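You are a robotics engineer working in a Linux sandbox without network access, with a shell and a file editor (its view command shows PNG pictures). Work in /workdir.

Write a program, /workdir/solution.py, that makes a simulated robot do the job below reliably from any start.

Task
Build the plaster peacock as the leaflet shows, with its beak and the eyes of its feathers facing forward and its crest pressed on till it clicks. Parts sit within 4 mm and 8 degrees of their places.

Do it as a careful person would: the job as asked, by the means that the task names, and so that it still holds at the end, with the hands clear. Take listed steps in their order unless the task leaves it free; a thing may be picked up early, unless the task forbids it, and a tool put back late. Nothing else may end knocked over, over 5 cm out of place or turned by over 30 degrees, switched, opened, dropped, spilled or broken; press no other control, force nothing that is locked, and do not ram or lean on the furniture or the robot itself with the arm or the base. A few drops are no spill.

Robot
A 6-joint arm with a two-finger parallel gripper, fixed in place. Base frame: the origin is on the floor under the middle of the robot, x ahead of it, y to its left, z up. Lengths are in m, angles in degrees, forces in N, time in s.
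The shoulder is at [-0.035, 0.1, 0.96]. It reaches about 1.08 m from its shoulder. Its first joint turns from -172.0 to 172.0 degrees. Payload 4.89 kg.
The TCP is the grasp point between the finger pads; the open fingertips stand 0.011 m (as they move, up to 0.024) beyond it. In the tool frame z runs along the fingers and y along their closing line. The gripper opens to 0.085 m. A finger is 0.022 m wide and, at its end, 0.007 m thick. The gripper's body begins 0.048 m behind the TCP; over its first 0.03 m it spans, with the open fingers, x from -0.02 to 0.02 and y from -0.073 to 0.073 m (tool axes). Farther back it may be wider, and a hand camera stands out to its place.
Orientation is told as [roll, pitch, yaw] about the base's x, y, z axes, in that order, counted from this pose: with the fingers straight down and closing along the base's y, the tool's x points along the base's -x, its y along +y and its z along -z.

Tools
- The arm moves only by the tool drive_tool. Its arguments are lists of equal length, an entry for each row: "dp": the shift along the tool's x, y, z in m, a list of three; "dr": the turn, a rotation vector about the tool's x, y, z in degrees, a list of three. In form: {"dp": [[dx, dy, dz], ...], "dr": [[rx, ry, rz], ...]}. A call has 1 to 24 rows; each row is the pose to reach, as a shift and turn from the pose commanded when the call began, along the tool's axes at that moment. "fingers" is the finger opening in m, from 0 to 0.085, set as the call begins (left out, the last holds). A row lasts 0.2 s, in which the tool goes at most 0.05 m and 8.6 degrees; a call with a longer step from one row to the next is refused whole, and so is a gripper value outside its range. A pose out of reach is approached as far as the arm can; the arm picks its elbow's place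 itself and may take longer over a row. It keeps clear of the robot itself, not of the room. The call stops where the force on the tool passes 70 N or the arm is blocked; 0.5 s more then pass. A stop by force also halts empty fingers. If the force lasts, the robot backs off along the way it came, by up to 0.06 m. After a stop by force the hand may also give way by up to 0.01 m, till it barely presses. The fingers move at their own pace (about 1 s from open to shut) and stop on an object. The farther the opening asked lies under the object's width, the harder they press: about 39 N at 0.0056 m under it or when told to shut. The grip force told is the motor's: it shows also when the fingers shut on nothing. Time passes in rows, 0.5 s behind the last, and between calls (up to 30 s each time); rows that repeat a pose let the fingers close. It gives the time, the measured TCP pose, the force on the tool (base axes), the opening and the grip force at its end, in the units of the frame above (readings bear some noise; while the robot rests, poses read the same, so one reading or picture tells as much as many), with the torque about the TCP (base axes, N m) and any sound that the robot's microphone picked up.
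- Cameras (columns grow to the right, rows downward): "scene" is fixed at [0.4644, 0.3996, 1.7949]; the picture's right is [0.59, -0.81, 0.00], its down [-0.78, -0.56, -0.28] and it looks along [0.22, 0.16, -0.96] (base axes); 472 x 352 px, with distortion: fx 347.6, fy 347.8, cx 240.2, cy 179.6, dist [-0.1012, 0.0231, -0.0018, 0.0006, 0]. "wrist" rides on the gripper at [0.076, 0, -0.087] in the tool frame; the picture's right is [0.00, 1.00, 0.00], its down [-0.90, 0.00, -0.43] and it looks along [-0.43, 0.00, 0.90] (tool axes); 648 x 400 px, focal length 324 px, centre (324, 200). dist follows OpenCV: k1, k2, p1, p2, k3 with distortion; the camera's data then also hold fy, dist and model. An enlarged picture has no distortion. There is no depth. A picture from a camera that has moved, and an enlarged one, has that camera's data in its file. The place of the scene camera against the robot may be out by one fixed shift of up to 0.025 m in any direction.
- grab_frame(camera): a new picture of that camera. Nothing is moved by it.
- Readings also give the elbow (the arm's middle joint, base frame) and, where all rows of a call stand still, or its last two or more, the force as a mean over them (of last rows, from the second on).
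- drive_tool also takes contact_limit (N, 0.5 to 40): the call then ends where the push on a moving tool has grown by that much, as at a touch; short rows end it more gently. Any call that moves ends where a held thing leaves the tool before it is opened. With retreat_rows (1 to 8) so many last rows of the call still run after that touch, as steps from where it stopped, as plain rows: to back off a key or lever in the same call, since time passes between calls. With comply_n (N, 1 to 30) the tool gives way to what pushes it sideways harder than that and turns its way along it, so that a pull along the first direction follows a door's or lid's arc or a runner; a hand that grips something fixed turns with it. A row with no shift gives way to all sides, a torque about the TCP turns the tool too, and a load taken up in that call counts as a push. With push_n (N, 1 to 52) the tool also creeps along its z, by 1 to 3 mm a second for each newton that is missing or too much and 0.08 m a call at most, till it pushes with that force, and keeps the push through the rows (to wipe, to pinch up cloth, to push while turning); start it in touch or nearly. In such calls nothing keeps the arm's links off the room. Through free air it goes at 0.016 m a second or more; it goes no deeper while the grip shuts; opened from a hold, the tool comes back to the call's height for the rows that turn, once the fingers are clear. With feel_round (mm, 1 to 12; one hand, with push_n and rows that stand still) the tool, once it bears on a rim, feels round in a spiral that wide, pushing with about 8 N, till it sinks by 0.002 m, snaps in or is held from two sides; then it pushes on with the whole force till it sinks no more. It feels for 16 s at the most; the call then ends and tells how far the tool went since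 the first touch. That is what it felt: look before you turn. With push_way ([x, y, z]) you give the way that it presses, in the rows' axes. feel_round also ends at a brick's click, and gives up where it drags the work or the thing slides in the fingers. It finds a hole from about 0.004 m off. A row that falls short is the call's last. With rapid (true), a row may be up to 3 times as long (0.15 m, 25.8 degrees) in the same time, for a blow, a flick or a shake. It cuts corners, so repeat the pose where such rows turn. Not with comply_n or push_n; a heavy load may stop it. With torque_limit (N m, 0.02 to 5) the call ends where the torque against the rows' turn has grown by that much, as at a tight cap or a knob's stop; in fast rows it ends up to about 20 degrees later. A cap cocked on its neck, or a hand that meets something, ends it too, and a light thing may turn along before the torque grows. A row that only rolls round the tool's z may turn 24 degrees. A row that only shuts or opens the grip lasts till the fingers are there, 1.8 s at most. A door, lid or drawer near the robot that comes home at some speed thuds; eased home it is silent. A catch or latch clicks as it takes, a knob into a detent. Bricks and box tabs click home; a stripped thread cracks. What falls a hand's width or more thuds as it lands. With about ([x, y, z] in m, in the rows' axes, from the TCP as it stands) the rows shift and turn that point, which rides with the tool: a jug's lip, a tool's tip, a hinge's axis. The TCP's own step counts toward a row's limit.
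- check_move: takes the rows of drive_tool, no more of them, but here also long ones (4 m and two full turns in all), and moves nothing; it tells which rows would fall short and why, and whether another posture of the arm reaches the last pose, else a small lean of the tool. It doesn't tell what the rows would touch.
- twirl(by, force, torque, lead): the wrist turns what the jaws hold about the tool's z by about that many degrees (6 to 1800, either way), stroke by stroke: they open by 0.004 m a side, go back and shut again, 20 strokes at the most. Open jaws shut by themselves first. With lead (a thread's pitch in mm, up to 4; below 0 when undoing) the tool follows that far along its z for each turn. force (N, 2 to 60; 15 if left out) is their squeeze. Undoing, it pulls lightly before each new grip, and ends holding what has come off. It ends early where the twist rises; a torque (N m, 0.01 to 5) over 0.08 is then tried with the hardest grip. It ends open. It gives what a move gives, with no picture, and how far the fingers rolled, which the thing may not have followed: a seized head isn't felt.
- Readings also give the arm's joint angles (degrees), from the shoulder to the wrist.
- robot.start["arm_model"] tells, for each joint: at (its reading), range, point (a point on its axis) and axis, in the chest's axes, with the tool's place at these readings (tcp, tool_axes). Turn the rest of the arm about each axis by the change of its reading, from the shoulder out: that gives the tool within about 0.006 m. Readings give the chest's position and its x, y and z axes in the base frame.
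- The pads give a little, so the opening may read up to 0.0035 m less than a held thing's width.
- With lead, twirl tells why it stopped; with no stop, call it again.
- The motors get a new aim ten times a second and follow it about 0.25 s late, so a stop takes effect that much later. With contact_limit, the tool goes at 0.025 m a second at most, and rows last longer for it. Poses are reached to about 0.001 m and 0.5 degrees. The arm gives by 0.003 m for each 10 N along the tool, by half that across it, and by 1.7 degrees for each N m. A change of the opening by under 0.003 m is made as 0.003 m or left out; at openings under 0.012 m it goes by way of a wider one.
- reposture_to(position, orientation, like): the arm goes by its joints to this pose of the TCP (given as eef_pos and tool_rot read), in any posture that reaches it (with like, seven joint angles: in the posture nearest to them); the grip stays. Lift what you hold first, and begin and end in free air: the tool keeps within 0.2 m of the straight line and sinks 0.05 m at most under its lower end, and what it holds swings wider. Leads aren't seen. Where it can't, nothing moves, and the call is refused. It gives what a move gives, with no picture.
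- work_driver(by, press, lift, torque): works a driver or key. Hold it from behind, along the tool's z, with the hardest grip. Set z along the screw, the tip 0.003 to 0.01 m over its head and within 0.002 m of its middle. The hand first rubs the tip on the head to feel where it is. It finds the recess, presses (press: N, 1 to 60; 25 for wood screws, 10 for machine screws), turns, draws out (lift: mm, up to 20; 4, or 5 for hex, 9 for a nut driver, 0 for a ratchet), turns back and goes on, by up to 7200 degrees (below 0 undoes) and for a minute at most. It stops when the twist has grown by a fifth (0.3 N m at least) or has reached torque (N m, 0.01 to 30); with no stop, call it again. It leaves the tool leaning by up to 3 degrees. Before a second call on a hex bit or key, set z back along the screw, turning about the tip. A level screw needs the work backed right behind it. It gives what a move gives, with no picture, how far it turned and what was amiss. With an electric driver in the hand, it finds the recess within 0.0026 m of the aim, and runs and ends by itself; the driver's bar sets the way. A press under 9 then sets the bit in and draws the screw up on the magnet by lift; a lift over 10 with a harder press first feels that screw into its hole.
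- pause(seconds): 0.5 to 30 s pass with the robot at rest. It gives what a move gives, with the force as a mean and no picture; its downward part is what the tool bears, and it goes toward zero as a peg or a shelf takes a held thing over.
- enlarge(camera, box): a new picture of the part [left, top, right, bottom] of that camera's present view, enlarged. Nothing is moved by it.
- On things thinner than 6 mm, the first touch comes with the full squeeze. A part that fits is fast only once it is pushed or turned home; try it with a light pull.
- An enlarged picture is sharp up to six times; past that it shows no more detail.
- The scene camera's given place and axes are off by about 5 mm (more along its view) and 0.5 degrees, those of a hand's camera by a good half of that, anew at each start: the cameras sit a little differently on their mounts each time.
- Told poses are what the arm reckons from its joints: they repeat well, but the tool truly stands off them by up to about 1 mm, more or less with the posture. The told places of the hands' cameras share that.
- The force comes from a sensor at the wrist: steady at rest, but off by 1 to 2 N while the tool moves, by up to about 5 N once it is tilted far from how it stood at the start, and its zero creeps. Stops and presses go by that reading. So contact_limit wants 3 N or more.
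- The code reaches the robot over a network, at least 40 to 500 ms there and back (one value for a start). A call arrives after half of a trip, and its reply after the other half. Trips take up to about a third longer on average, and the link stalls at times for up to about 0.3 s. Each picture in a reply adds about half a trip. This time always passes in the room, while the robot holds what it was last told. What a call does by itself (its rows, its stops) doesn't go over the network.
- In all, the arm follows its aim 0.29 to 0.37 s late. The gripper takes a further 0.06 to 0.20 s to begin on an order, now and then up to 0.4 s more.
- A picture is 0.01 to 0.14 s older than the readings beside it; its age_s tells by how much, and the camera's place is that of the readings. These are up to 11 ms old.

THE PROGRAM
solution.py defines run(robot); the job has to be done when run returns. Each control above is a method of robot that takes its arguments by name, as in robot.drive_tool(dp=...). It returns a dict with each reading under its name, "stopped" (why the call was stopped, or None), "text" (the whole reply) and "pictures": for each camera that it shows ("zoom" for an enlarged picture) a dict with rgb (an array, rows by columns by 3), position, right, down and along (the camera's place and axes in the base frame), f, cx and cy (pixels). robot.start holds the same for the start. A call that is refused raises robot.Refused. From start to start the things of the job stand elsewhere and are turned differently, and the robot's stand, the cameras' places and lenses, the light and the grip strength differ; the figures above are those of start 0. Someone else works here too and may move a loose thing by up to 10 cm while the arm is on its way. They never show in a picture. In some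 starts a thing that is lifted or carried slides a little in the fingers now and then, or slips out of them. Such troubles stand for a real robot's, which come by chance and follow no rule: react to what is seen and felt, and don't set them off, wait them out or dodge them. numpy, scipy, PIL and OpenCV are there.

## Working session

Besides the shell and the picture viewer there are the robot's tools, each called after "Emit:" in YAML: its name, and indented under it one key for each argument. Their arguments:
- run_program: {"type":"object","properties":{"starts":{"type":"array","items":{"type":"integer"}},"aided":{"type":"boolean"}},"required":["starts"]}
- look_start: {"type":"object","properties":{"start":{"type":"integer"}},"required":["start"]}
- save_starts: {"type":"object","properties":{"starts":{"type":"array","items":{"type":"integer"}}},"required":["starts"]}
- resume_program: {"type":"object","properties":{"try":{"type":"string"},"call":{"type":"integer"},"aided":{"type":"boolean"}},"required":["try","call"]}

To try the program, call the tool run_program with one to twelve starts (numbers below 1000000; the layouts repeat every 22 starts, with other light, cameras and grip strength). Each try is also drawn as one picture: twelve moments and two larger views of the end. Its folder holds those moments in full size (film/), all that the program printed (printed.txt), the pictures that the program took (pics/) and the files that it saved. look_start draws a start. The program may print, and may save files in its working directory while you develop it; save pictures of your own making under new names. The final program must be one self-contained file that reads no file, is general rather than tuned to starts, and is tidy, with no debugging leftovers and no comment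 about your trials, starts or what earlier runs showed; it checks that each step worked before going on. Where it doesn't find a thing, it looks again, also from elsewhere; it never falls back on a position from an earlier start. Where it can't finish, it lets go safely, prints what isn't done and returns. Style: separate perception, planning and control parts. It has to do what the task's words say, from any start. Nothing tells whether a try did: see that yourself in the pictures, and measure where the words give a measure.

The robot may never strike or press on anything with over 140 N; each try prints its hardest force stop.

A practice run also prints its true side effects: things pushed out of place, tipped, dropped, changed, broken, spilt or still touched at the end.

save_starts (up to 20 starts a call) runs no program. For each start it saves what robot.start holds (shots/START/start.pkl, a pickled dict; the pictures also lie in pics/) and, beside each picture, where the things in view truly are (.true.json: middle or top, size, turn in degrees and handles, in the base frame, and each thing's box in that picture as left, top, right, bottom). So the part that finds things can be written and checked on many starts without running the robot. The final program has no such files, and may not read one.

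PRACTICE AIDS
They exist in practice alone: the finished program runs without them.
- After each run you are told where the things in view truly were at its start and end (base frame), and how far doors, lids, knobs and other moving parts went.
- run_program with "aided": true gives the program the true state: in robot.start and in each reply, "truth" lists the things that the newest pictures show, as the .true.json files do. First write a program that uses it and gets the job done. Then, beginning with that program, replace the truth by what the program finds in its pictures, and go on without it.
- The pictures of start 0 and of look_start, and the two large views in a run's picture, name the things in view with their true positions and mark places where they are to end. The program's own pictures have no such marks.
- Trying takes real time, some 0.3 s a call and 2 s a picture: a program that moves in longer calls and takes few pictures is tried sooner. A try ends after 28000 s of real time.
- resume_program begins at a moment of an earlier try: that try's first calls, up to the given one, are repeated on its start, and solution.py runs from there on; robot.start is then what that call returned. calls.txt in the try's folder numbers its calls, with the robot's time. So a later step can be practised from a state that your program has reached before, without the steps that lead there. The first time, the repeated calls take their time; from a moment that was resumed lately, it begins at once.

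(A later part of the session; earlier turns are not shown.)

View /workdir/m0.png

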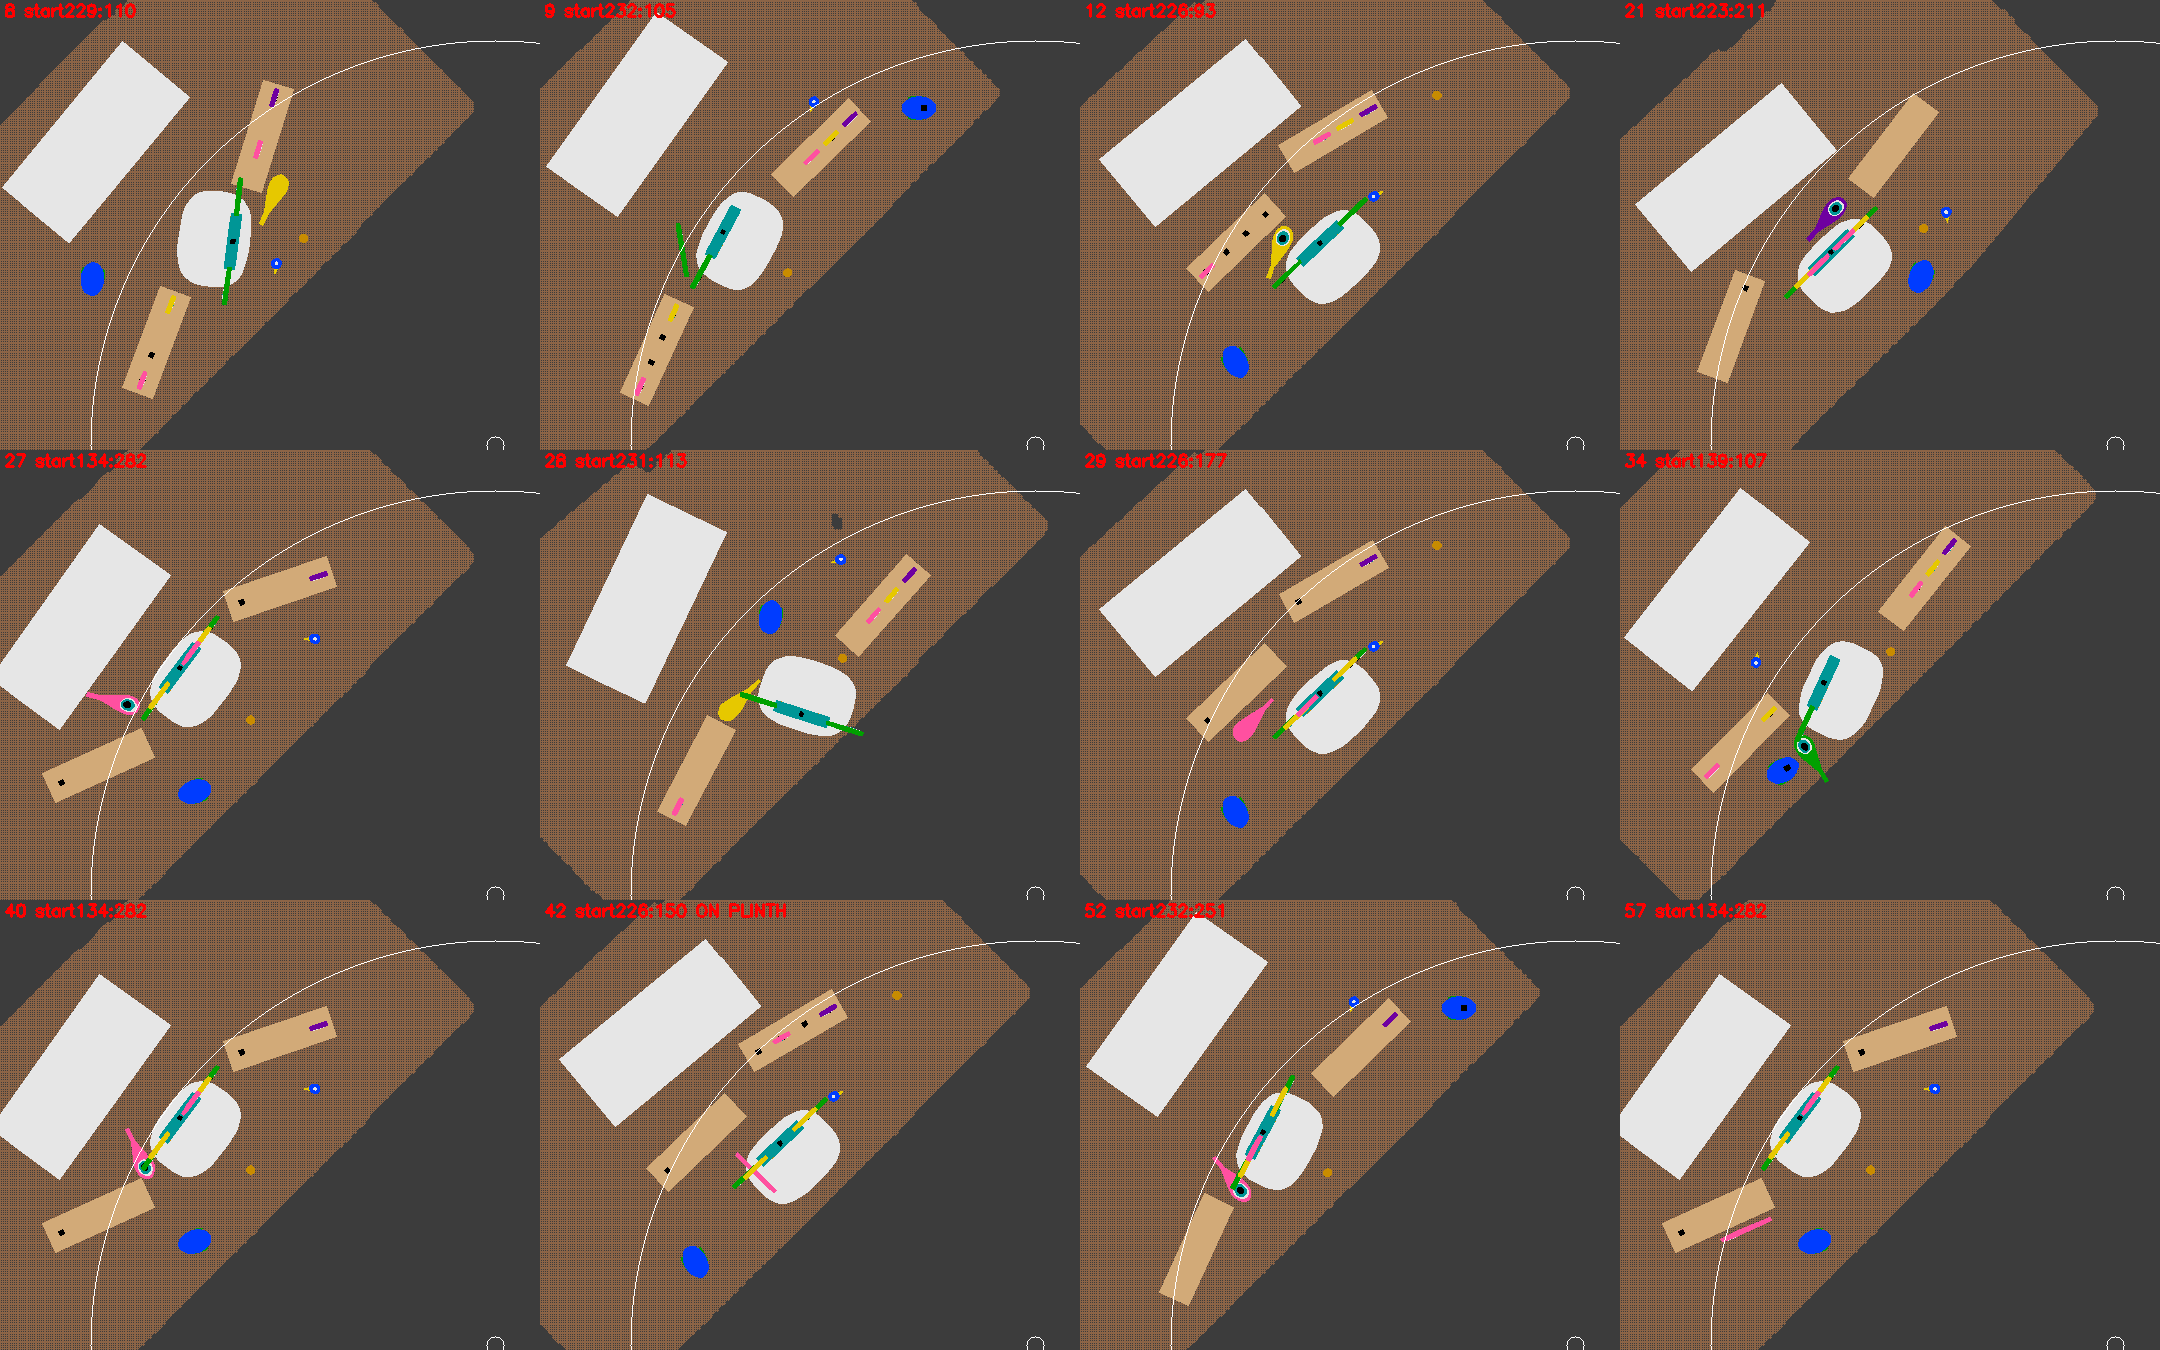

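```bash
cd /workdir && cat src/d1_motion.py src/e_control.py src/f_rig.py
```

```text
# ============================================================================
# Planning: the arm's joints, clearances and paths
# ============================================================================

SHOULDER = np.array([0.06, 0.0, 0.96])
UPPER_ARM, FOREARM, SIDE_STEP, WRIST, TOOL = 0.425, 0.392, 0.134, 0.1, 0.242
FLANGE = rigid([[-1, 0, 0], [0, 0, 1], [0, 1, 0]])
JOINT_RANGES = np.array([(-165, -90, 16, -60, 25, -171), (165, 107, 150, 265, 155, 171)])
AMPLE = 20 * MM


def joints_for(tool, slack=0.0):
    """The joint angles, elbow up, that put the tool there; None where it is out of reach."""
    wrist = tool[:3, 3] - TOOL * tool[:3, 2] - SHOULDER
    span = math.hypot(wrist[0], wrist[1])
    if span < 1.5 * SIDE_STEP:
        return None
    pan = math.degrees(math.atan2(wrist[1], wrist[0]) - math.asin(SIDE_STEP / span))
    back = turn("z", -pan)[:3, :3]
    axes, wrist = back @ tool[:3, :3], back @ wrist
    pitch, swing = math.atan2(-axes[0, 2], -axes[2, 2]), math.acos(min(max(axes[1, 2], -1), 1))
    out, up = wrist[0] - WRIST * math.cos(pitch), wrist[2] + WRIST * math.sin(pitch)
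    cosine = (out ** 2 + up ** 2 - UPPER_ARM ** 2 - FOREARM ** 2) / (2 * UPPER_ARM * FOREARM)
    if abs(cosine) > 1:
        return None
    elbow = math.acos(cosine)
    lift = math.atan2(out, up) - math.atan2(FOREARM * math.sin(elbow), UPPER_ARM + FOREARM * cosine)
    side = np.array([math.cos(pitch), 0, -math.sin(pitch)]) @ axes
    joints = np.r_[pan, np.degrees([lift, elbow, lift + elbow - pitch, swing, math.atan2(side[1], -side[0])])]
    return joints if ((joints > JOINT_RANGES[0] - slack) & (joints < JOINT_RANGES[1] + slack)).all() else None


def arm_line(joints):
    """Points along the middle of the arm, from the shoulder to the wrist."""
    lift, fore, pitch = np.radians([joints[1], joints[1] + joints[2], joints[1] + joints[2] - joints[3]])
    links = [(0, 0, 0), (UPPER_ARM * np.sin(lift), 0, UPPER_ARM * np.cos(lift)),
             (FOREARM * np.sin(fore), 0, FOREARM * np.cos(fore)), (0, SIDE_STEP, 0),
             (WRIST * np.cos(pitch), 0, -WRIST * np.sin(pitch))]
    return SHOULDER + moved(turn("z", joints[0]), np.cumsum(links, axis=0))


def tool_at(joints):
    return (rigid(position=arm_line(joints)[-1]) @ turn("z", joints[0]) @ turn("y", joints[1] + joints[2] - joints[3])
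            @ turn("x", -joints[4]) @ turn("y", joints[5]) @ FLANGE @ shift(z=TOOL))


def box_distances(points, boxes):
    """From each point to the nearest of the boxes."""
    outside = np.maximum(np.maximum(boxes[0] - points[:, None], points[:, None] - boxes[1]), 0)
    return np.sqrt(np.einsum("ijk,ijk->ij", outside, outside).min(1))


class Room:
    """The table and the things on it, for telling how far the arm keeps off them (AMPLE at most)."""

    CELL = 24 * MM

    def __init__(self, things, level):
        self.level = level
        self.points = np.vstack([[(0, 0, -1)]] + [moved(thing.pose, thing.kind.skin) for thing in things])
        grid = np.floor(self.points / self.CELL)
        _, first, self.cell_of = np.unique(grid @ (1e6, 1e3, 1), return_index=True, return_inverse=True)
        self.cells = (grid[first] + 0.5) * self.CELL

    def tree(self):
        return cKDTree(self.points)

    def over_table(self, tool, opening):
        """The pads may come nearer to the table than the rest of the hand."""
        low, high = hand_boxes(round(opening, 3))
        lowest = np.minimum(low * tool[2, :3], high * tool[2, :3]).sum(1) + tool[2, 3] - self.level
        return min(AMPLE, lowest[2:].min(), 2 * lowest[:2].min() + 2 * MM)

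    def round_hand(self, tool, opening):
        boxes, back = hand_boxes(round(opening, 3)), inverse(tool)
        cells = moved(back, self.cells)
        close = np.linalg.norm(cells - (0.01, 0, -0.08), axis=1) < 0.19
        close[close] = box_distances(cells[close], boxes) < AMPLE + self.CELL * 0.87
        near = moved(back, self.points[close[self.cell_of]])
        return box_distances(near, boxes).min(initial=self.over_table(tool, opening))

    def round_arm(self, tool, joints):
        line = np.r_[arm_line(joints)[1:], moved(tool, [(0, 0, -0.2)])]
        links, offsets = np.diff(line, axis=0), self.cells[:, None] - line[:-1]
        shares = np.clip((offsets * links).sum(2) / (links * links).sum(1), 0, 1)
        nearest = np.linalg.norm(offsets - shares[..., None] * links, axis=2).min()
        return min(nearest - self.CELL / 2, line[:, 2].min() - self.level) - 0.068

    def round_thing(self, kind, pose):
        """Leaves the table out."""
        return min(AMPLE, self.tree.query(moved(pose, kind.skin), distance_upper_bound=AMPLE)[0].min())

    def hides(self, point, eye, margin):
        """Whether something stands in the line of sight to a point on a thing."""
        line = point + np.outer(np.arange(0.025, 0.15, 2 * MM), unit(eye - point))
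        return self.tree.query(line, distance_upper_bound=AMPLE)[0].min() < margin

    def round_robot(self, joints, opening, load=None):
        """`load` is the kind of a held thing and its pose in the tool frame."""
        tool = tool_at(joints)
        free = min(self.round_hand(tool, opening), self.round_arm(tool, joints))
        if load and free > 0:
            kind, pose = load[0], tool @ load[1]
            free = min(free, self.round_thing(kind, pose), moved(pose, kind.points)[:, 2].min() - self.level)
        return free


def joint_rows(start, end, stride):
    """Joint angles on the straight way between two postures; the tool moves `stride` at most from each to the next."""
    tools = [tool_at(joints) for joints in np.linspace(start, end, 7)]
    longest = max(max(far, angle * 0.0054) for far, angle in map(gap, tools, tools[1:]))
    return np.linspace(start, end, int(6.3 * longest / stride) + 2)[1:]


def raised(tool, height):
    """The posture with the tool that much higher, drawn in toward the shoulder as far as need be."""
    inward = unit((SHOULDER - tool[:3, 3]) * (1, 1, 0))
    postures = (joints_for(rigid(position=UP * height + inward * draw) @ tool, 5) for draw in np.arange(0, 0.3, 0.02))
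    return next((joints for joints in postures if joints is not None), None)


def plan_path(room, start, goal, opening, load=None):
    """The postures to pass on the way between two poses of the tool, the goal's last.

    The way keeps well off all things, and an empty hand crosses high, as far as that can be had.
    """
    ends = [joints_for(start, 12), joints_for(goal, 3)]
    if ends[0] is None or ends[1] is None:
        raise NoWay("a pose is out of reach")
    tight = [(tool[:3, 3], room.round_robot(joints, opening, load)) for tool, joints in zip((start, goal), ends)]

    def clear(*postures):
        for joints in (row for a, b in zip(postures, postures[1:]) for row in joint_rows(a, b, 14 * MM)):
            at = tool_at(joints)[:3, 3]
            if at[2] < room.level + floor and min(math.dist(at[:2], end[:2]) for end, _ in tight) > 0.07:
                return False
            need = min(margin, *(0.7 * free + margin * 5 * math.dist(at, end) for end, free in tight)) - MM
            if room.round_robot(joints, opening, load) < need:
                return False
        return True

    def escapes(tool, end):
        for back, height in itertools.product((0, 0.04, 0.09), (0, 0.04, 0.08, 0.13, 0.2, 0.3)):
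            way = [raised(tool @ shift(z=-back), up) for up in sorted({0, height})]
            if all(joints is not None for joints in way) and (not back or margin < AMPLE) and clear(end, *way):
                yield 1.2 * back + height, way

    for margin, floor in ((AMPLE, 0.0 if load else 0.15), (12 * MM, 0.0), (6 * MM, 0.0)):
        if clear(*ends):
            return ends[1:]
        ways = [sorted(escapes(tool, end), key=lambda way: way[0]) for tool, end in zip((start, goal), ends)]
        for (_, out), (_, home) in sorted(itertools.product(*ways), key=lambda pair: pair[0][0] + pair[1][0]):
            if clear(out[-1], home[-1]):
                return [*out, *home[::-1], ends[1]]
        for (_, out), (_, home) in itertools.product(ways[0][-2:], ways[1][-2:]):
            above = [np.r_[way[-1][0], -5, 90, 85, 90, way[-1][5]] for way in (out, home)]
            if clear(out[-1], *above, home[-1]):
                return [*out, *above, *home[::-1], ends[1]]
    raise NoWay("no free path")


def view_pose(target, distance, bearing, tilt, roll=0.0):
    """The tool pose whose camera looks at the target along a bearing, `tilt` degrees from straight down."""
    camera = standing(*target, bearing) @ turn("y", 180 - tilt) @ turn("z", 90 + roll) @ shift(z=-distance)
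    return camera @ inverse(CAMERA)


def around_shoulder(reach, azimuth, height):
    return moved(standing(*SHOULDER[:2], height, azimuth), (reach, 0, 0))


def overviews(azimuth, level):
    """Three high views that cover the table within reach, round a direction from the shoulder."""
    for side in (-1, 0, 1):
        target = around_shoulder(0.9, azimuth + 17 * side, level)
        sight = target - around_shoulder(0.42, azimuth + 30 * side, level + 0.53)
        yield view_pose(target, np.linalg.norm(sight), heading(sight), lean(-unit(sight)))


def close_views(azimuth, level):
    """Steeper views, from other sides, into what the overviews leave hidden."""
    for reach, side, swing in ((0.85, 0, 0), (0.85, 22, -45), (0.85, -22, 45), (0.85, -22, -25), (0.85, 22, 25),
                               (0.62, 35, 0), (0.62, 0, 0), (0.62, -35, 0), (0.8, 0, 70), (0.8, 0, -70)):
        yield view_pose(around_shoulder(reach, azimuth + side, level), 0.42, azimuth + side + swing, 24)


def calibration_views(target):
    """Views of a point from several sides and distances, two of them rolled."""
    azimuth = heading(target - SHOULDER)
    for distance, swing, tilt, roll in ((0.25, 0, 30, 0), (0.3, -60, 35, 0), (0.4, 0, 35, -80), (0.3, 60, 35, 0),
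                                        (0.3, 0, 30, 80), (0.35, -35, 52, 0), (0.35, 35, 52, 0), (0.3, 0, 55, 0)):
        yield view_pose(target, distance, azimuth + swing, tilt, roll)


def side_views(target, offset):
    """Steep views of a point from all round."""
    for swing, tilt in ((-75, 25), (75, 25), (0, 25), (180, 12), (-45, 40), (45, 40), (0, 50)):
        poses = [view_pose(target, 0.33, heading(target - SHOULDER) + swing + offset, tilt, roll) for roll in (0, 180)]
        yield next((pose for pose in poses if joints_for(pose) is not None), poses[0])


def face_views(thing, target):
    """Slanting views of a thing's front, then of its back, then steeper ones from its sides."""
    backward = heading(thing.pose[:, 1])
    for swing, tilt, rolls in ((25, 50, [0]), (-25, 50, [0]), (0, 35, [0, 180]), (55, 40, [0, 180]), (-55, 40, [0, 180]),
                               (155, 45, [0]), (-155, 45, [0]), (90, 30, [0]), (-90, 30, [0]), (180, 15, [0])):
        poses = [view_pose(target, 0.3, backward + swing, tilt, roll) for roll in rolls]
        yield next((pose for pose in poses if joints_for(pose) is not None), poses[0])


# ============================================================================
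# Control: the arm, the fingers and the hand's camera
# ============================================================================

SQUEEZE = 3.3 * MM
HOLDING, FIRM = 4.0, 12.0


class Arm:
    """Moves the tool. Rows are counted from the measured pose, so each call also takes up what the last one lacked."""

    def __init__(self, robot):
        self.robot, self.correction, self.clicked = robot, np.eye(4), False
        self.note(robot.start)
        self.mount = inverse(self.pose) @ told_camera(robot.start["pictures"]["wrist"])

    def note(self, reply):
        axes = Rotation.from_euler("xyz", reply["tool_rot"], degrees=True).as_matrix() * (-1, 1, -1)
        self.pose, self.width = rigid(axes, reply["eef_pos"]), reply["gripper_width"]
        self.squeeze, self.force = reply["finger_force"], np.array(reply.get("mean force", reply["force"]))
        self.clicked |= bool(re.search("heard:.*(snap|click)", reply["text"]))
        return reply["stopped"]

    def follow(self, poses, **options):
        """Runs through the poses, a row for each; returns why it was stopped, or None."""
        for first in range(0, len(poses), 22):
            steps = np.array([untwist(inverse(self.pose) @ pose) for pose in poses[first:first + 22]])
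            try:
                stopped = self.note(self.robot.drive_tool(dp=steps[:, :3].tolist(), dr=steps[:, 3:].tolist(), **options))
            except self.robot.Refused as refusal:
                raise Trouble(f"a move was refused: {refusal}") from refusal
            if stopped:
                return stopped
        return None

    def line(self, goal, stride=15 * MM, **options):
        far, angle = gap(self.pose, goal)
        count = int(max(far / stride, angle / 4)) + 1
        return self.follow([between(self.pose, goal, row / count) for row in range(1, count + 1)] + [goal], **options)

    def sweep(self, postures):
        """Goes by the joints through the postures, halting at each."""
        for posture in postures:
            start = joints_for(self.pose, 30)
            if abs(posture - start).max() < 0.5:
                continue
            rows = joint_rows(start, posture, 36 * MM)
            rows = [(start + rows[0]) / 2, *rows[:-1], posture - (rows[0] - start) / 3, posture, posture]
            stopped = self.follow([tool_at(joints) for joints in rows])
            if not stopped and gap(self.pose, tool_at(posture))[0] > 4 * MM:
                stopped = self.line(tool_at(posture))
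            if stopped:
                raise Trouble(f"the arm was held up: {stopped}")
            if gap(self.pose, tool_at(posture))[0] > 10 * MM:
                raise NoWay("the arm fell short of a pose")

    def fingers(self, opening):
        self.note(self.robot.drive_tool(dp=[[0, 0, 0]] * 2, dr=[[0, 0, 0]] * 2, fingers=opening))

    def pinch(self, width):
        """Grips gently enough for plaster; the fingers are told to shut only where they are too weak for that."""
        for opening in (width - SQUEEZE, width - 2 * SQUEEZE):
            self.fingers(opening)
            if self.squeeze > FIRM:
                return
        if self.width > opening + SQUEEZE:
            self.fingers(width + 3 * SQUEEZE)
            self.fingers(0.0)

    def picture(self, points=None, box=(0, 0, 648, 400)):
        """A picture of the hand's camera, enlarged to the points if some are given."""
        if points is not None:
            local = moved(inverse(self.pose @ self.mount @ self.correction), points)
            flat = np.clip((324, 200) + 324 * local[:, :2] / np.maximum(local[:, 2:], 0.02), 0, (648, 400))
            half = np.clip(((np.ptp(flat, axis=0) + 12) / (648, 400)).max(), 1 / 6, 1) * np.array([324, 200])
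            middle = np.clip((flat.min(0) + flat.max(0)) / 2, half, (648, 400) - half)
            box = (*(middle - half), *(middle + half))
        data = self.robot.enlarge(camera="wrist", box=[int(round(edge)) for edge in box])["pictures"]["zoom"]
        hand = Thing(hand_kind(round(self.width, 3)), self.pose)
        return Picture(data, self.pose @ self.mount, self.correction, hand)


class Rig:
    """The arm among the things, and the thing that it holds."""

    def __init__(self, robot):
        self.arm, self.world = Arm(robot), World()
        self.held = self.grip = None

    def track(self):
        """Moves the held thing along with the tool; it is given up for lost when the pads press on nothing."""
        if self.held and (self.arm.squeeze < HOLDING or self.arm.width < 3 * MM):
            lost, self.held = self.held, None
            self.world.things.remove(lost)
            raise Trouble(f"the {lost} has slipped out of the fingers")
        if self.held:
            self.held.pose = self.arm.pose @ inverse(self.grip.tool)

    def adopt(self, pose):
        """Takes note that the held thing has come to this pose between the pads."""
        self.held.pose, self.grip = pose, self.grip.with_tool(inverse(pose) @ self.arm.pose)

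    def go(self, tool, opening=None):
        """Travels to a pose on a free path; empty fingers may take a new opening on the way."""
        load = self.held and (self.held.kind, inverse(self.grip.tool))
        room = Room(self.world.without(self.held), self.world.level)
        postures = plan_path(room, self.arm.pose, tool, max(opening or 0, self.arm.width), load)
        if opening and abs(opening - self.arm.width) > 3 * MM:
            self.arm.fingers(opening)
        try:
            self.arm.sweep(postures)
        finally:
            self.track()

    def nose(self, tool, stride, limit):
        """Goes straight to a pose; tells whether it touched something with `limit` newtons on the way."""
        touched = self.arm.line(tool, stride, contact_limit=limit)
        self.track()
        return bool(touched)

    def look(self, points=None):
        picture = self.arm.picture(points)
        if self.held:
            picture.load = {self.held: copy.copy(self.held)}
        return picture

    def looks(self, poses, points, count):
        """Pictures of the points from the first few poses that it can get to; the camera looks past a held thing."""
        nod = CAMERA @ turn("x", -15 if self.held else 0) @ inverse(CAMERA)
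        return [self.look(points) for _ in itertools.islice(self.views(pose @ nod for pose in poses), count)]

    def views(self, poses):
        """Goes to each of the poses that it can get to."""
        for pose in poses:
            try:
                self.go(pose, None if self.held else WIDEST)
            except NoWay:
                continue
            yield pose
```

```bash
cd /workdir && cat src/g_scout.py src/h_hands.py src/c2_world.py
```

```text
# ============================================================================
# The job: looking for things
# ============================================================================

WANTED = {kind: len(step.places) for kind in (PINK, PURPLE, YELLOW, GREEN, BODY, NECK, CREST)
          for step in STEPS if step.kind is kind}
SURE, FAIR, SEEN = 0.72, 0.62, 0.45


class Scout:
    """Takes the hand's camera round and keeps the world up to date."""

    def __init__(self, rig):
        self.rig, self.world, self.azimuth = rig, rig.world, 0.0

    def first_look(self, scene):
        """Finds the plinth, the table and the leaflet, beginning in the direction that the scene camera watches."""
        world = self.world
        world.level = SHOULDER[2] - 0.22
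        middle = Picture(scene, told_camera(scene)).on_level(np.array(scene["rgb"].shape[1::-1]) / 2, world.level)
        plinth, pictures = self.search_plinth(heading(middle - SHOULDER))
        world.things, world.level = [plinth], plinth.pose[2, 3]
        self.azimuth = heading(plinth.middle - SHOULDER)
        leaflet = find_leaflet(world, pictures, map_table(world, pictures))
        if not leaflet:
            pictures += self.overview(self.azimuth + 8)
            leaflet = find_leaflet(world, pictures, map_table(world, pictures))
        world.things += [leaflet] if leaflet else []
        pictures = self.fan_pictures(5, 0.05)
        self.rig.arm.correction = calibrate(plinth, pictures, world.things)
        world.level = plinth.pose[2, 3]
        if len(pictures) < 3 or any(Match(*Edges(plinth, picture, world.things, MM).counts(plinth.pose)).share < SEEN
                                    for picture in pictures):
            world.things = []
            raise Trouble("the pictures of the plinth do not agree")

    def overview(self, azimuth):
        return [self.rig.look() for _ in self.rig.views(overviews(azimuth, self.world.level))]

    def search_plinth(self, azimuth):
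        for offset in (0, 10, 45, -45, 90, -90):
            pictures = self.overview(azimuth + offset)
            plinth = find_plinth(pictures)
            if plinth:
                return plinth, pictures
        raise Trouble("the plinth is not to be seen")

    def fan_pictures(self, count, size):
        fan = moved(self.world.one_of(PLINTH).pose, PLINTH.painted_centre)
        return self.rig.looks(calibration_views(fan), fan + box_corners([-size] * 3, [size] * 3), count)

    def refit(self, thing, pictures, reaches, spread):
        """Corrects the pose of something loose, if the pictures show it near there."""
        trial = Thing(thing.kind, thing.pose)
        if self.world.stands(thing):
            trial.pose = standing(*thing.pose[:2, 3], self.world.level + thing.kind.foot, heading(thing.pose[:, 0]))
        match = on_table(trial, pictures, self.world.without(thing), np.array(reaches) * MM, spread * MM)
        if match.share > SEEN:
            self.world.put(thing, trial.pose)
        return match

    def locate_plinth(self):
        plinth = self.world.one_of(PLINTH)

        def share():
            pictures = self.fan_pictures(2, 0.08)
            return self.refit(plinth, pictures, (20, 12, 8, 5, 3, 1.5, 1), 15).share if pictures else 0.0

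        if share() < 0.55:
            found = self.search_plinth(self.azimuth)[0]
            self.world.put(plinth, standing(*found.pose[:2, 3], self.world.level, heading(found.pose[:, 0])))
            if share() < SEEN:
                raise Trouble("the plinth's place is unclear")

    def missing(self):
        return [kind for kind, count in WANTED.items() if len(self.world.all_of(kind)) < count]

    def survey(self):
        """Finds all loose parts anew, and the drying blocks under the feathers."""
        world, rig, pictures, puzzles, visited = self.world, self.rig, [], [], []
        poses = [*overviews(self.azimuth, world.level)][::-1] + [*close_views(self.azimuth, world.level)]
        for _ in rig.views(poses):
            pictures.append(rig.look())
            if len(pictures) == 1:
                world.things = [thing for thing in world.things if thing.kind not in WANTED or thing is rig.held
                                or world.built_in(thing)]
            for kind in self.missing():
                for point in sightings(pictures[-1], kind, world)[:4]:
                    thing = kind in self.missing() and self.examine(kind, point)
                    world.things += [thing] if thing else []
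                    puzzles += [] if thing else [(kind, point, pictures[-1])]
            while len(pictures) >= 3 and puzzles:
                kind, point, picture = puzzles.pop(0)
                if (kind in self.missing() and any(math.dist(point, other) < 0.01 for other in sightings(picture, kind, world))
                        and sum(other is kind and math.dist(point, there) < 0.06 for other, there in visited) < 2):
                    visited.append((kind, point))
                    world.things += filter(None, [self.go_round(kind, point, len(visited))])
            if len(pictures) >= 3 and not self.missing():
                break
        for block in world.all_of(BLOCK):
            if self.refit(block, pictures[:3], (8, 4, 3), 8).share < 0.55:
                world.things.remove(block)
        seat_in_blocks(world, pictures, rig.held)
        map_table(world, pictures)

    def examine(self, kind, point):
        """The thing of this kind that a closer picture shows round a point, resting by itself; or None."""
        world = self.world
        closer = self.rig.look(point + box_corners([-kind.radius] * 3, [kind.radius] * 3))
        thing, score = recognise(kind, closer, point, world.level, world.things)
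        bearers = [other for other in world.things if other.kind is PLINTH or other.kind is BLOCK and not block_seat(world, thing)]
        return thing if score > SURE and Room(bearers, world.level).round_thing(kind, thing.pose) > 4 * MM else None

    def go_round(self, kind, point, turn_number):
        """The thing of this kind that pictures from several sides show near a point, however it lies; or None."""
        window = point + box_corners([-kind.radius - 0.02] * 3, [kind.radius + 0.03] * 3)
        pictures = self.rig.looks(side_views(point, 25 * (turn_number % 2)), window, 3)
        if len(pictures) < 2:
            return None
        thing, score = recognise_fallen(kind, pictures, point, self.world.things)
        return thing if score > FAIR else None

    def glance(self, picture):
        """Looks for small parts that have been moved near the hand; tells whether there are any."""
        world, changed = self.world, False
        for thing in world.without(self.rig.held):
            if thing.kind in (BODY, NECK, CREST) and not thing.seat:
                for point in sightings(picture, thing.kind, world)[:2]:
                    found = (np.linalg.norm((point - self.rig.arm.pose[:3, 3])[:2]) < 0.2
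                             and self.examine(thing.kind, point))
                    if found and np.linalg.norm(found.middle - thing.middle) > 4 * MM:
                        print(f"The {thing} has been moved.")
                        thing.pose, changed = found.pose, True
                        break
        return changed

    def confirm(self, thing, picture):
        """Corrects the pose of a thing from a near picture, which has to show it about there."""
        if thing.seat:
            trial, others = copy.copy(thing), self.world.without(thing)
            if thing.seat.host.kind is BLOCK:
                match = in_block(trial, [picture], others)
            else:
                match = fit_seated(trial, [picture], others, [(inverse(thing.home()) @ thing.pose)[2, 3]])
            self.world.put(thing, trial.pose if match.share > SEEN else thing.pose)
        elif thing.kind in WANTED:
            match = self.refit(thing, [picture], (6, 3, 1.5, 1, 0.6), 5)
        else:
            match = self.refit(thing, [picture], (4, 2, 1, 0.6), 1)
        if match.share < SEEN and match.expected > 30:
            raise Trouble(f"the {thing} is not where it was")

    def gauge(self, picture, known=True, firm=False):
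        """Finds how the held thing sits between the pads."""
        rig = self.rig
        match = fit_held(rig.held, rig.arm.pose @ rig.grip.touch, picture, self.world.things, known, firm)
        if match.share < 0.33:
            rig.track()
            raise Trouble(f"the {rig.held} is hard to make out in the fingers")
        rig.adopt(rig.held.pose)

    def review(self, feather):
        """Finds how a feather has come to lean in a block."""
        world = self.world
        for _ in self.rig.views(face_views(feather, feather.middle)):
            picture = self.rig.look(feather.window(25 * MM))
            found, score = recognise(feather.kind, picture, feather.middle, world.level, world.without(feather))
            if score > SURE and gap(found.pose, feather.pose)[1] < 25:
                feather.pose = found.pose
                return
        raise Trouble(f"the {feather} is not to be seen in the block")

    def inspect(self, parts):
        """Looks built-in parts over. Those that are gone are forgotten; those that sit badly count as not done."""
        plinth = self.world.one_of(PLINTH)
        window = np.vstack([thing.window() for thing in parts] + [moved(plinth.pose, PLINTH.pieces[0].points)])
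        pictures = self.rig.looks(face_views(plinth, moved(plinth.pose, (0, 0.02, 0.11))), window, 2)
        if not pictures or self.refit(plinth, pictures, (4, 2, 1, 1), 3).share < SEEN:
            raise Trouble("the plinth is not where it was")
        for thing in parts:
            if thing in self.world.things:
                self.judge(thing, pictures)

    def judge(self, thing, pictures):
        world, seat, tried = self.world, thing.seat, []
        yaws = {"feather": (0, 180), "body": (0, 180), "neck": (0, 90, 180, 270), "crest": (0,)}[thing.kind.name]
        for yaw in yaws:
            thing.seat = Seat(seat.host, seat.place @ turn("z", yaw), seat.depth) if yaw else seat
            match = fit_seated(thing, pictures, world.things, np.linspace(0, seat.depth, 5))
            tried.append((match.evidence - 15 * bool(yaw), match, thing.seat, thing.pose))
        _, match, thing.seat, thing.pose = max(tried, key=lambda result: result[0])
        off = inverse(thing.home()) @ thing.pose
        allowed = 5.5 * MM if thing.kind is CREST and not self.rig.arm.clicked else 3.5 * MM
        if match.share < SEEN:
            print(f"The {thing} is no longer in its seat.")
            world.things = world.without(thing, *world.riders(thing))
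        elif thing.seat is not seat or np.linalg.norm(off[:3, 3]) > allowed or lean(off[:3, 2]) > 7:
            print(f"The {thing} does not sit right.")
            thing.seat = Seat(seat.host, thing.seat.place.copy(), seat.depth)


# ============================================================================
# The job: handling things
# ============================================================================

NUDGES = [(0, 0), (0, 0), (1.2, 0), (-1.2, 0), (0, 1.2), (0, -1.2), (2.4, 0.5), (-2.4, -0.5), (2, -1.2), (-2, 1.2)]


class Hands:
    """Takes things up, plugs them in, sets them down and slides the plinth."""

    def __init__(self, rig, scout):
        self.rig, self.arm, self.world, self.scout = rig, rig.arm, rig.world, scout
        self.failed_grips = []

    def hover_over(self, thing, grip):
        """Stands off from a thing and looks; tells whether all is still as planned."""
        before = thing.pose
        self.rig.go(thing.pose @ grip.tool @ shift(z=-STAND_OFF), grip.opening)
        picture = self.rig.look()
        if self.scout.glance(picture):
            return False
        if thing.seat and thing.seat.host.kind is BLOCK:
            self.scout.confirm(thing.seat.host, picture)
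        self.scout.confirm(thing, picture if thing.kind is PLINTH else self.rig.look(thing.window()))
        return (np.linalg.norm(thing.middle - moved(before, thing.kind.centre)) < 4 * MM
                and gap(before, thing.pose)[1] < 5)

    def close_on(self, thing, grip):
        arm, tool = self.arm, thing.pose @ grip.tool
        arm.line(tool @ shift(z=-0.85 * STAND_OFF))
        if not self.rig.nose(tool, 5 * MM, 5):
            arm.line(tool)
        reached = gap(arm.pose, tool)[0] < 3 * MM
        if reached:
            arm.pinch(grip.width)
        if not reached or arm.squeeze < FIRM or not -7 * MM < arm.width - grip.width < 2 * MM:
            self.failed_grips.append(grip)
            self.let_go(grip)
            raise Trouble(f"the fingers got no proper hold of the {thing}")

    def let_go(self, grip):
        self.arm.fingers(grip.opening)
        self.rig.held = None
        self.arm.line(self.arm.pose @ shift(z=-STAND_OFF), 8 * MM)

    def take(self, thing, seats, keep_free):
        """Picks a thing up in a grip that leads to one of the seats, or to a rest if none are given."""
        for _ in range(4):
            pick = Transfer(self.world, thing, seats, keep_free).pick(self.failed_grips)
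            if not pick:
                raise NoWay(f"there is no way to take the {thing}")
            thing.pose = pick.pose
            if self.hover_over(thing, pick.grip):
                break
        else:
            raise Trouble(f"the place of the {thing} is unclear")
        self.close_on(thing, pick.grip)
        rig, way_out = self.rig, Stop(thing.pose, thing.seat).way_out
        rig.held, rig.grip, thing.seat = thing, pick.grip, None
        self.arm.clicked &= thing.kind is not CREST
        lifted = rigid(position=way_out) @ self.arm.pose
        if rig.nose(lifted, 5 * MM, 8) and rig.nose(lifted, 3 * MM, 12):
            self.failed_grips.append(pick.grip)
            self.let_go(pick.grip)
            raise Trouble(f"the {thing} does not come free")
        self.scout.gauge(rig.look(thing.window()), known=False)

    def put(self, seats, keep_free):
        """Brings the held thing to one of the seats, or to a rest where it can be gripped anew."""
        rig, thing = self.rig, self.rig.held
        for _ in range(4):
            grip = rig.grip
            stop = Transfer(self.world, thing, seats, keep_free).drop(grip)
            if not stop:
                raise NoWay(f"there is no way to put the {thing} down")
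            spin = stop.seat and inverse(stop.seat.pose) @ stop.pose
            rig.go(rigid(position=stop.way_out) @ stop.pose @ grip.tool)
            picture = rig.look()
            changed = self.scout.glance(picture)
            self.scout.gauge(rig.look(thing.window()))
            if stop.seat:
                self.scout.confirm(stop.seat.host, picture)
            far, angle = gap(grip.tool, rig.grip.tool)
            if not changed and far < 5 * MM and angle < 5:
                break
        if stop.seat:
            self.plug(stop.seat, spin)
        else:
            self.set_down(stop.pose)

    def set_down(self, pose):
        rig, thing = self.rig, self.rig.held
        touched = rig.nose(shift(z=5 * MM) @ pose @ rig.grip.tool, 4 * MM, 3)
        if not touched and not rig.nose(shift(z=-8 * MM) @ pose @ rig.grip.tool, MM, 3):
            rig.nose(shift(z=HOVER) @ pose @ rig.grip.tool, 5 * MM, 8)
            raise Trouble(f"the {thing} did not meet the table")
        thing.pose = pose
        self.let_go(rig.grip)

    def lay_down(self, keep_free):
        """Lowers the held thing onto a free part of the table, however it hangs, and lets go."""
        rig, thing = self.rig, self.rig.held
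        for (x, y, _), yaw in itertools.product(free_spots(self.world, thing, keep_free), (0, 45, -45, 90, -90, 180)):
            pose = thing.kind.laid(standing(x, y, 0, yaw) @ rigid(position=-thing.middle) @ thing.pose, self.world.level)
            if any(True for _ in rig.views([shift(z=HOVER) @ pose @ rig.grip.tool])):
                return self.set_down(pose)
        raise NoWay(f"there is no room to lay the {thing} down")

    def plug(self, seat, spin):
        """Steers the held thing into a seat by eye and by touch, pushes it home and lets go."""
        rig, thing = self.rig, self.rig.held

        def tool_for(height, nudge=(0, 0)):
            return seat.pose @ spin @ shift(nudge[0] * MM, nudge[1] * MM, height) @ rig.grip.tool

        def height():
            return (inverse(seat.pose) @ thing.pose)[2, 3]

        def lift(distance):
            return rigid(position=seat.pose[:3, 2] * distance)

        def aim(firm):
            mouth = moved(seat.pose, box_corners((-0.02, -0.02, seat.depth), (0.02, 0.02, seat.depth)))
            picture = rig.look(np.r_[thing.window(4 * MM), mouth])
            self.scout.gauge(picture, firm=firm)
            self.scout.confirm(seat.host, picture)

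        try:
            rig.nose(tool_for(seat.depth + AIM), 4 * MM, 4)
            for attempt, nudge in enumerate(NUDGES):
                aim(firm=attempt > 0)
                rig.nose(tool_for(seat.depth + 3 * MM, nudge), 2 * MM, 4)
                rig.nose(tool_for(-6 * MM, nudge), 1.2 * MM, 5)
                if height() < 0.62 * seat.depth:
                    break
                rig.adopt(lift(seat.depth - height()) @ thing.pose)  # It stands on the seat's rim.
                rig.nose(lift(5 * MM) @ self.arm.pose, 2 * MM, 8)
            else:
                raise Trouble(f"the {thing} does not find its seat")
            rig.nose(lift(-max(height(), 0) - 3 * MM) @ self.arm.pose, 0.8 * MM, 7)
        except Trouble:
            if rig.held:
                rig.nose(lift(seat.depth + HOVER - height()) @ self.arm.pose, 4 * MM, 12)
            raise
        thing.seat = seat
        self.let_go(rig.grip)
        if seat.host.kind is BLOCK:
            self.scout.review(thing)
        else:
            self.scout.inspect([thing])

    def press(self, crest):
        """Presses the crest down with the shut fingertips, ever harder, till it clicks."""
        rig, arm = self.rig, self.arm
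        grip = plan_press(self.world, crest)
        tool, down = crest.pose @ grip.tool, -crest.home()[:3, 2]
        rig.go(tool @ shift(z=-STAND_OFF), WIDEST / 2)
        arm.fingers(0.0)
        try:
            arm.line(rigid(position=-down * 12 * MM) @ tool)
            for force in (5, 14, 20, 27, 35):
                if not rig.nose(rigid(position=down * (6 + force / 2) * MM) @ tool, MM, force) or arm.clicked:
                    break
        finally:
            arm.line(rigid(position=-down * 2 * HOVER) @ tool, 8 * MM)
        if not arm.clicked:
            raise Trouble("the crest did not click")

    def slide_plinth(self, grip, poses):
        """Slides the plinth over the table through the poses."""
        plinth = self.world.one_of(PLINTH)
        if not self.hover_over(plinth, grip):
            return
        self.close_on(plinth, grip)
        held_up = self.arm.follow([shift(z=MM) @ pose @ grip.tool for pose in poses + poses[-1:]], contact_limit=16)
        self.world.put(plinth, self.arm.pose @ inverse(grip.tool))
        self.let_go(grip)
        self.scout.locate_plinth()
        if held_up:
            raise Trouble("the plinth did not slide freely")


# ============================================================================
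# Perception: what is known of the table and the things on it
# ============================================================================

class Table:
    """Maps of the table's top: its outline, and where it is bare or bears known things."""

    CELL, REACH = 4 * MM, 1.4

    def __init__(self):
        self.outline = self.usable = np.zeros((int(2 * self.REACH / self.CELL),) * 2, bool)

    def places(self):
        along = (np.arange(len(self.usable)) + 0.5) * self.CELL - self.REACH
        return np.stack(np.meshgrid(along, along, indexing="ij"), -1)

    def cells(self, points):
        index = np.clip(((points[..., :2] + self.REACH) / self.CELL).astype(int), 0, len(self.usable) - 1)
        return index[..., 0], index[..., 1]

    def look_up(self, layer, points):
        return layer[self.cells(points)]

    def room(self, things):
        """For each cell the distance to the table's edge or to the nearest of the things."""
        free = self.usable.astype(np.uint8)
        for thing in things:
            outline = np.column_stack(self.cells(moved(thing.pose, thing.kind.points))[::-1]).astype(np.int32)
            cv2.fillConvexPoly(free, cv2.convexHull(outline), 0)
        return cv2.distanceTransform(free, cv2.DIST_L2, cv2.DIST_MASK_PRECISE) * self.CELL


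class World:
    """The things that have been found, the table, and the height of its top."""

    def __init__(self):
        self.things, self.table, self.level = [], Table(), None

    def all_of(self, kind):
        return [thing for thing in self.things if thing.kind is kind]

    def one_of(self, kind):
        return next(iter(self.all_of(kind)), None)

    def without(self, *left_out):
        return [thing for thing in self.things if thing not in left_out]

    def riders(self, host):
        """The things that are plugged into a host, and those on them."""
        direct = [thing for thing in self.things if thing.seat and thing.seat.host is host]
        return direct + [rider for thing in direct for rider in self.riders(thing)]

    def put(self, thing, pose):
        """Gives a thing a new pose, and takes what is plugged into it along."""
        for rider in self.riders(thing):
            rider.pose = pose @ inverse(thing.pose) @ rider.pose
        thing.pose = pose

    def stands(self, thing):
        """Whether a thing is upright on the table."""
        return lean(thing.pose[:3, 2]) < 5 and abs(thing.pose[2, 3] - self.level - thing.kind.foot) < 6 * MM

    def built_in(self, thing):
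        return bool(thing.seat) and (thing.seat.host.kind is PLINTH or self.built_in(thing.seat.host))

    def vacant(self, pose, mover=None):
        return not any(thing.seat and np.linalg.norm(thing.pose[:3, 3] - pose[:3, 3]) < 8 * MM
                       for thing in self.without(mover))

    def open_places(self, step):
        return [place for place in step.places
                if not any(thing.seat and thing.seat.place is place for thing in self.things)]

    def open_steps(self):
        return [step for step in STEPS if self.open_places(step)]

    def spares(self, step):
        """The parts for a step that are not in their places; only those on the plinth, if there are such."""
        spares = [thing for thing in self.all_of(step.kind)
                  if not (thing.seat and any(thing.seat.place is place for place in step.places))]
        return [thing for thing in spares if self.built_in(thing)] or spares
```

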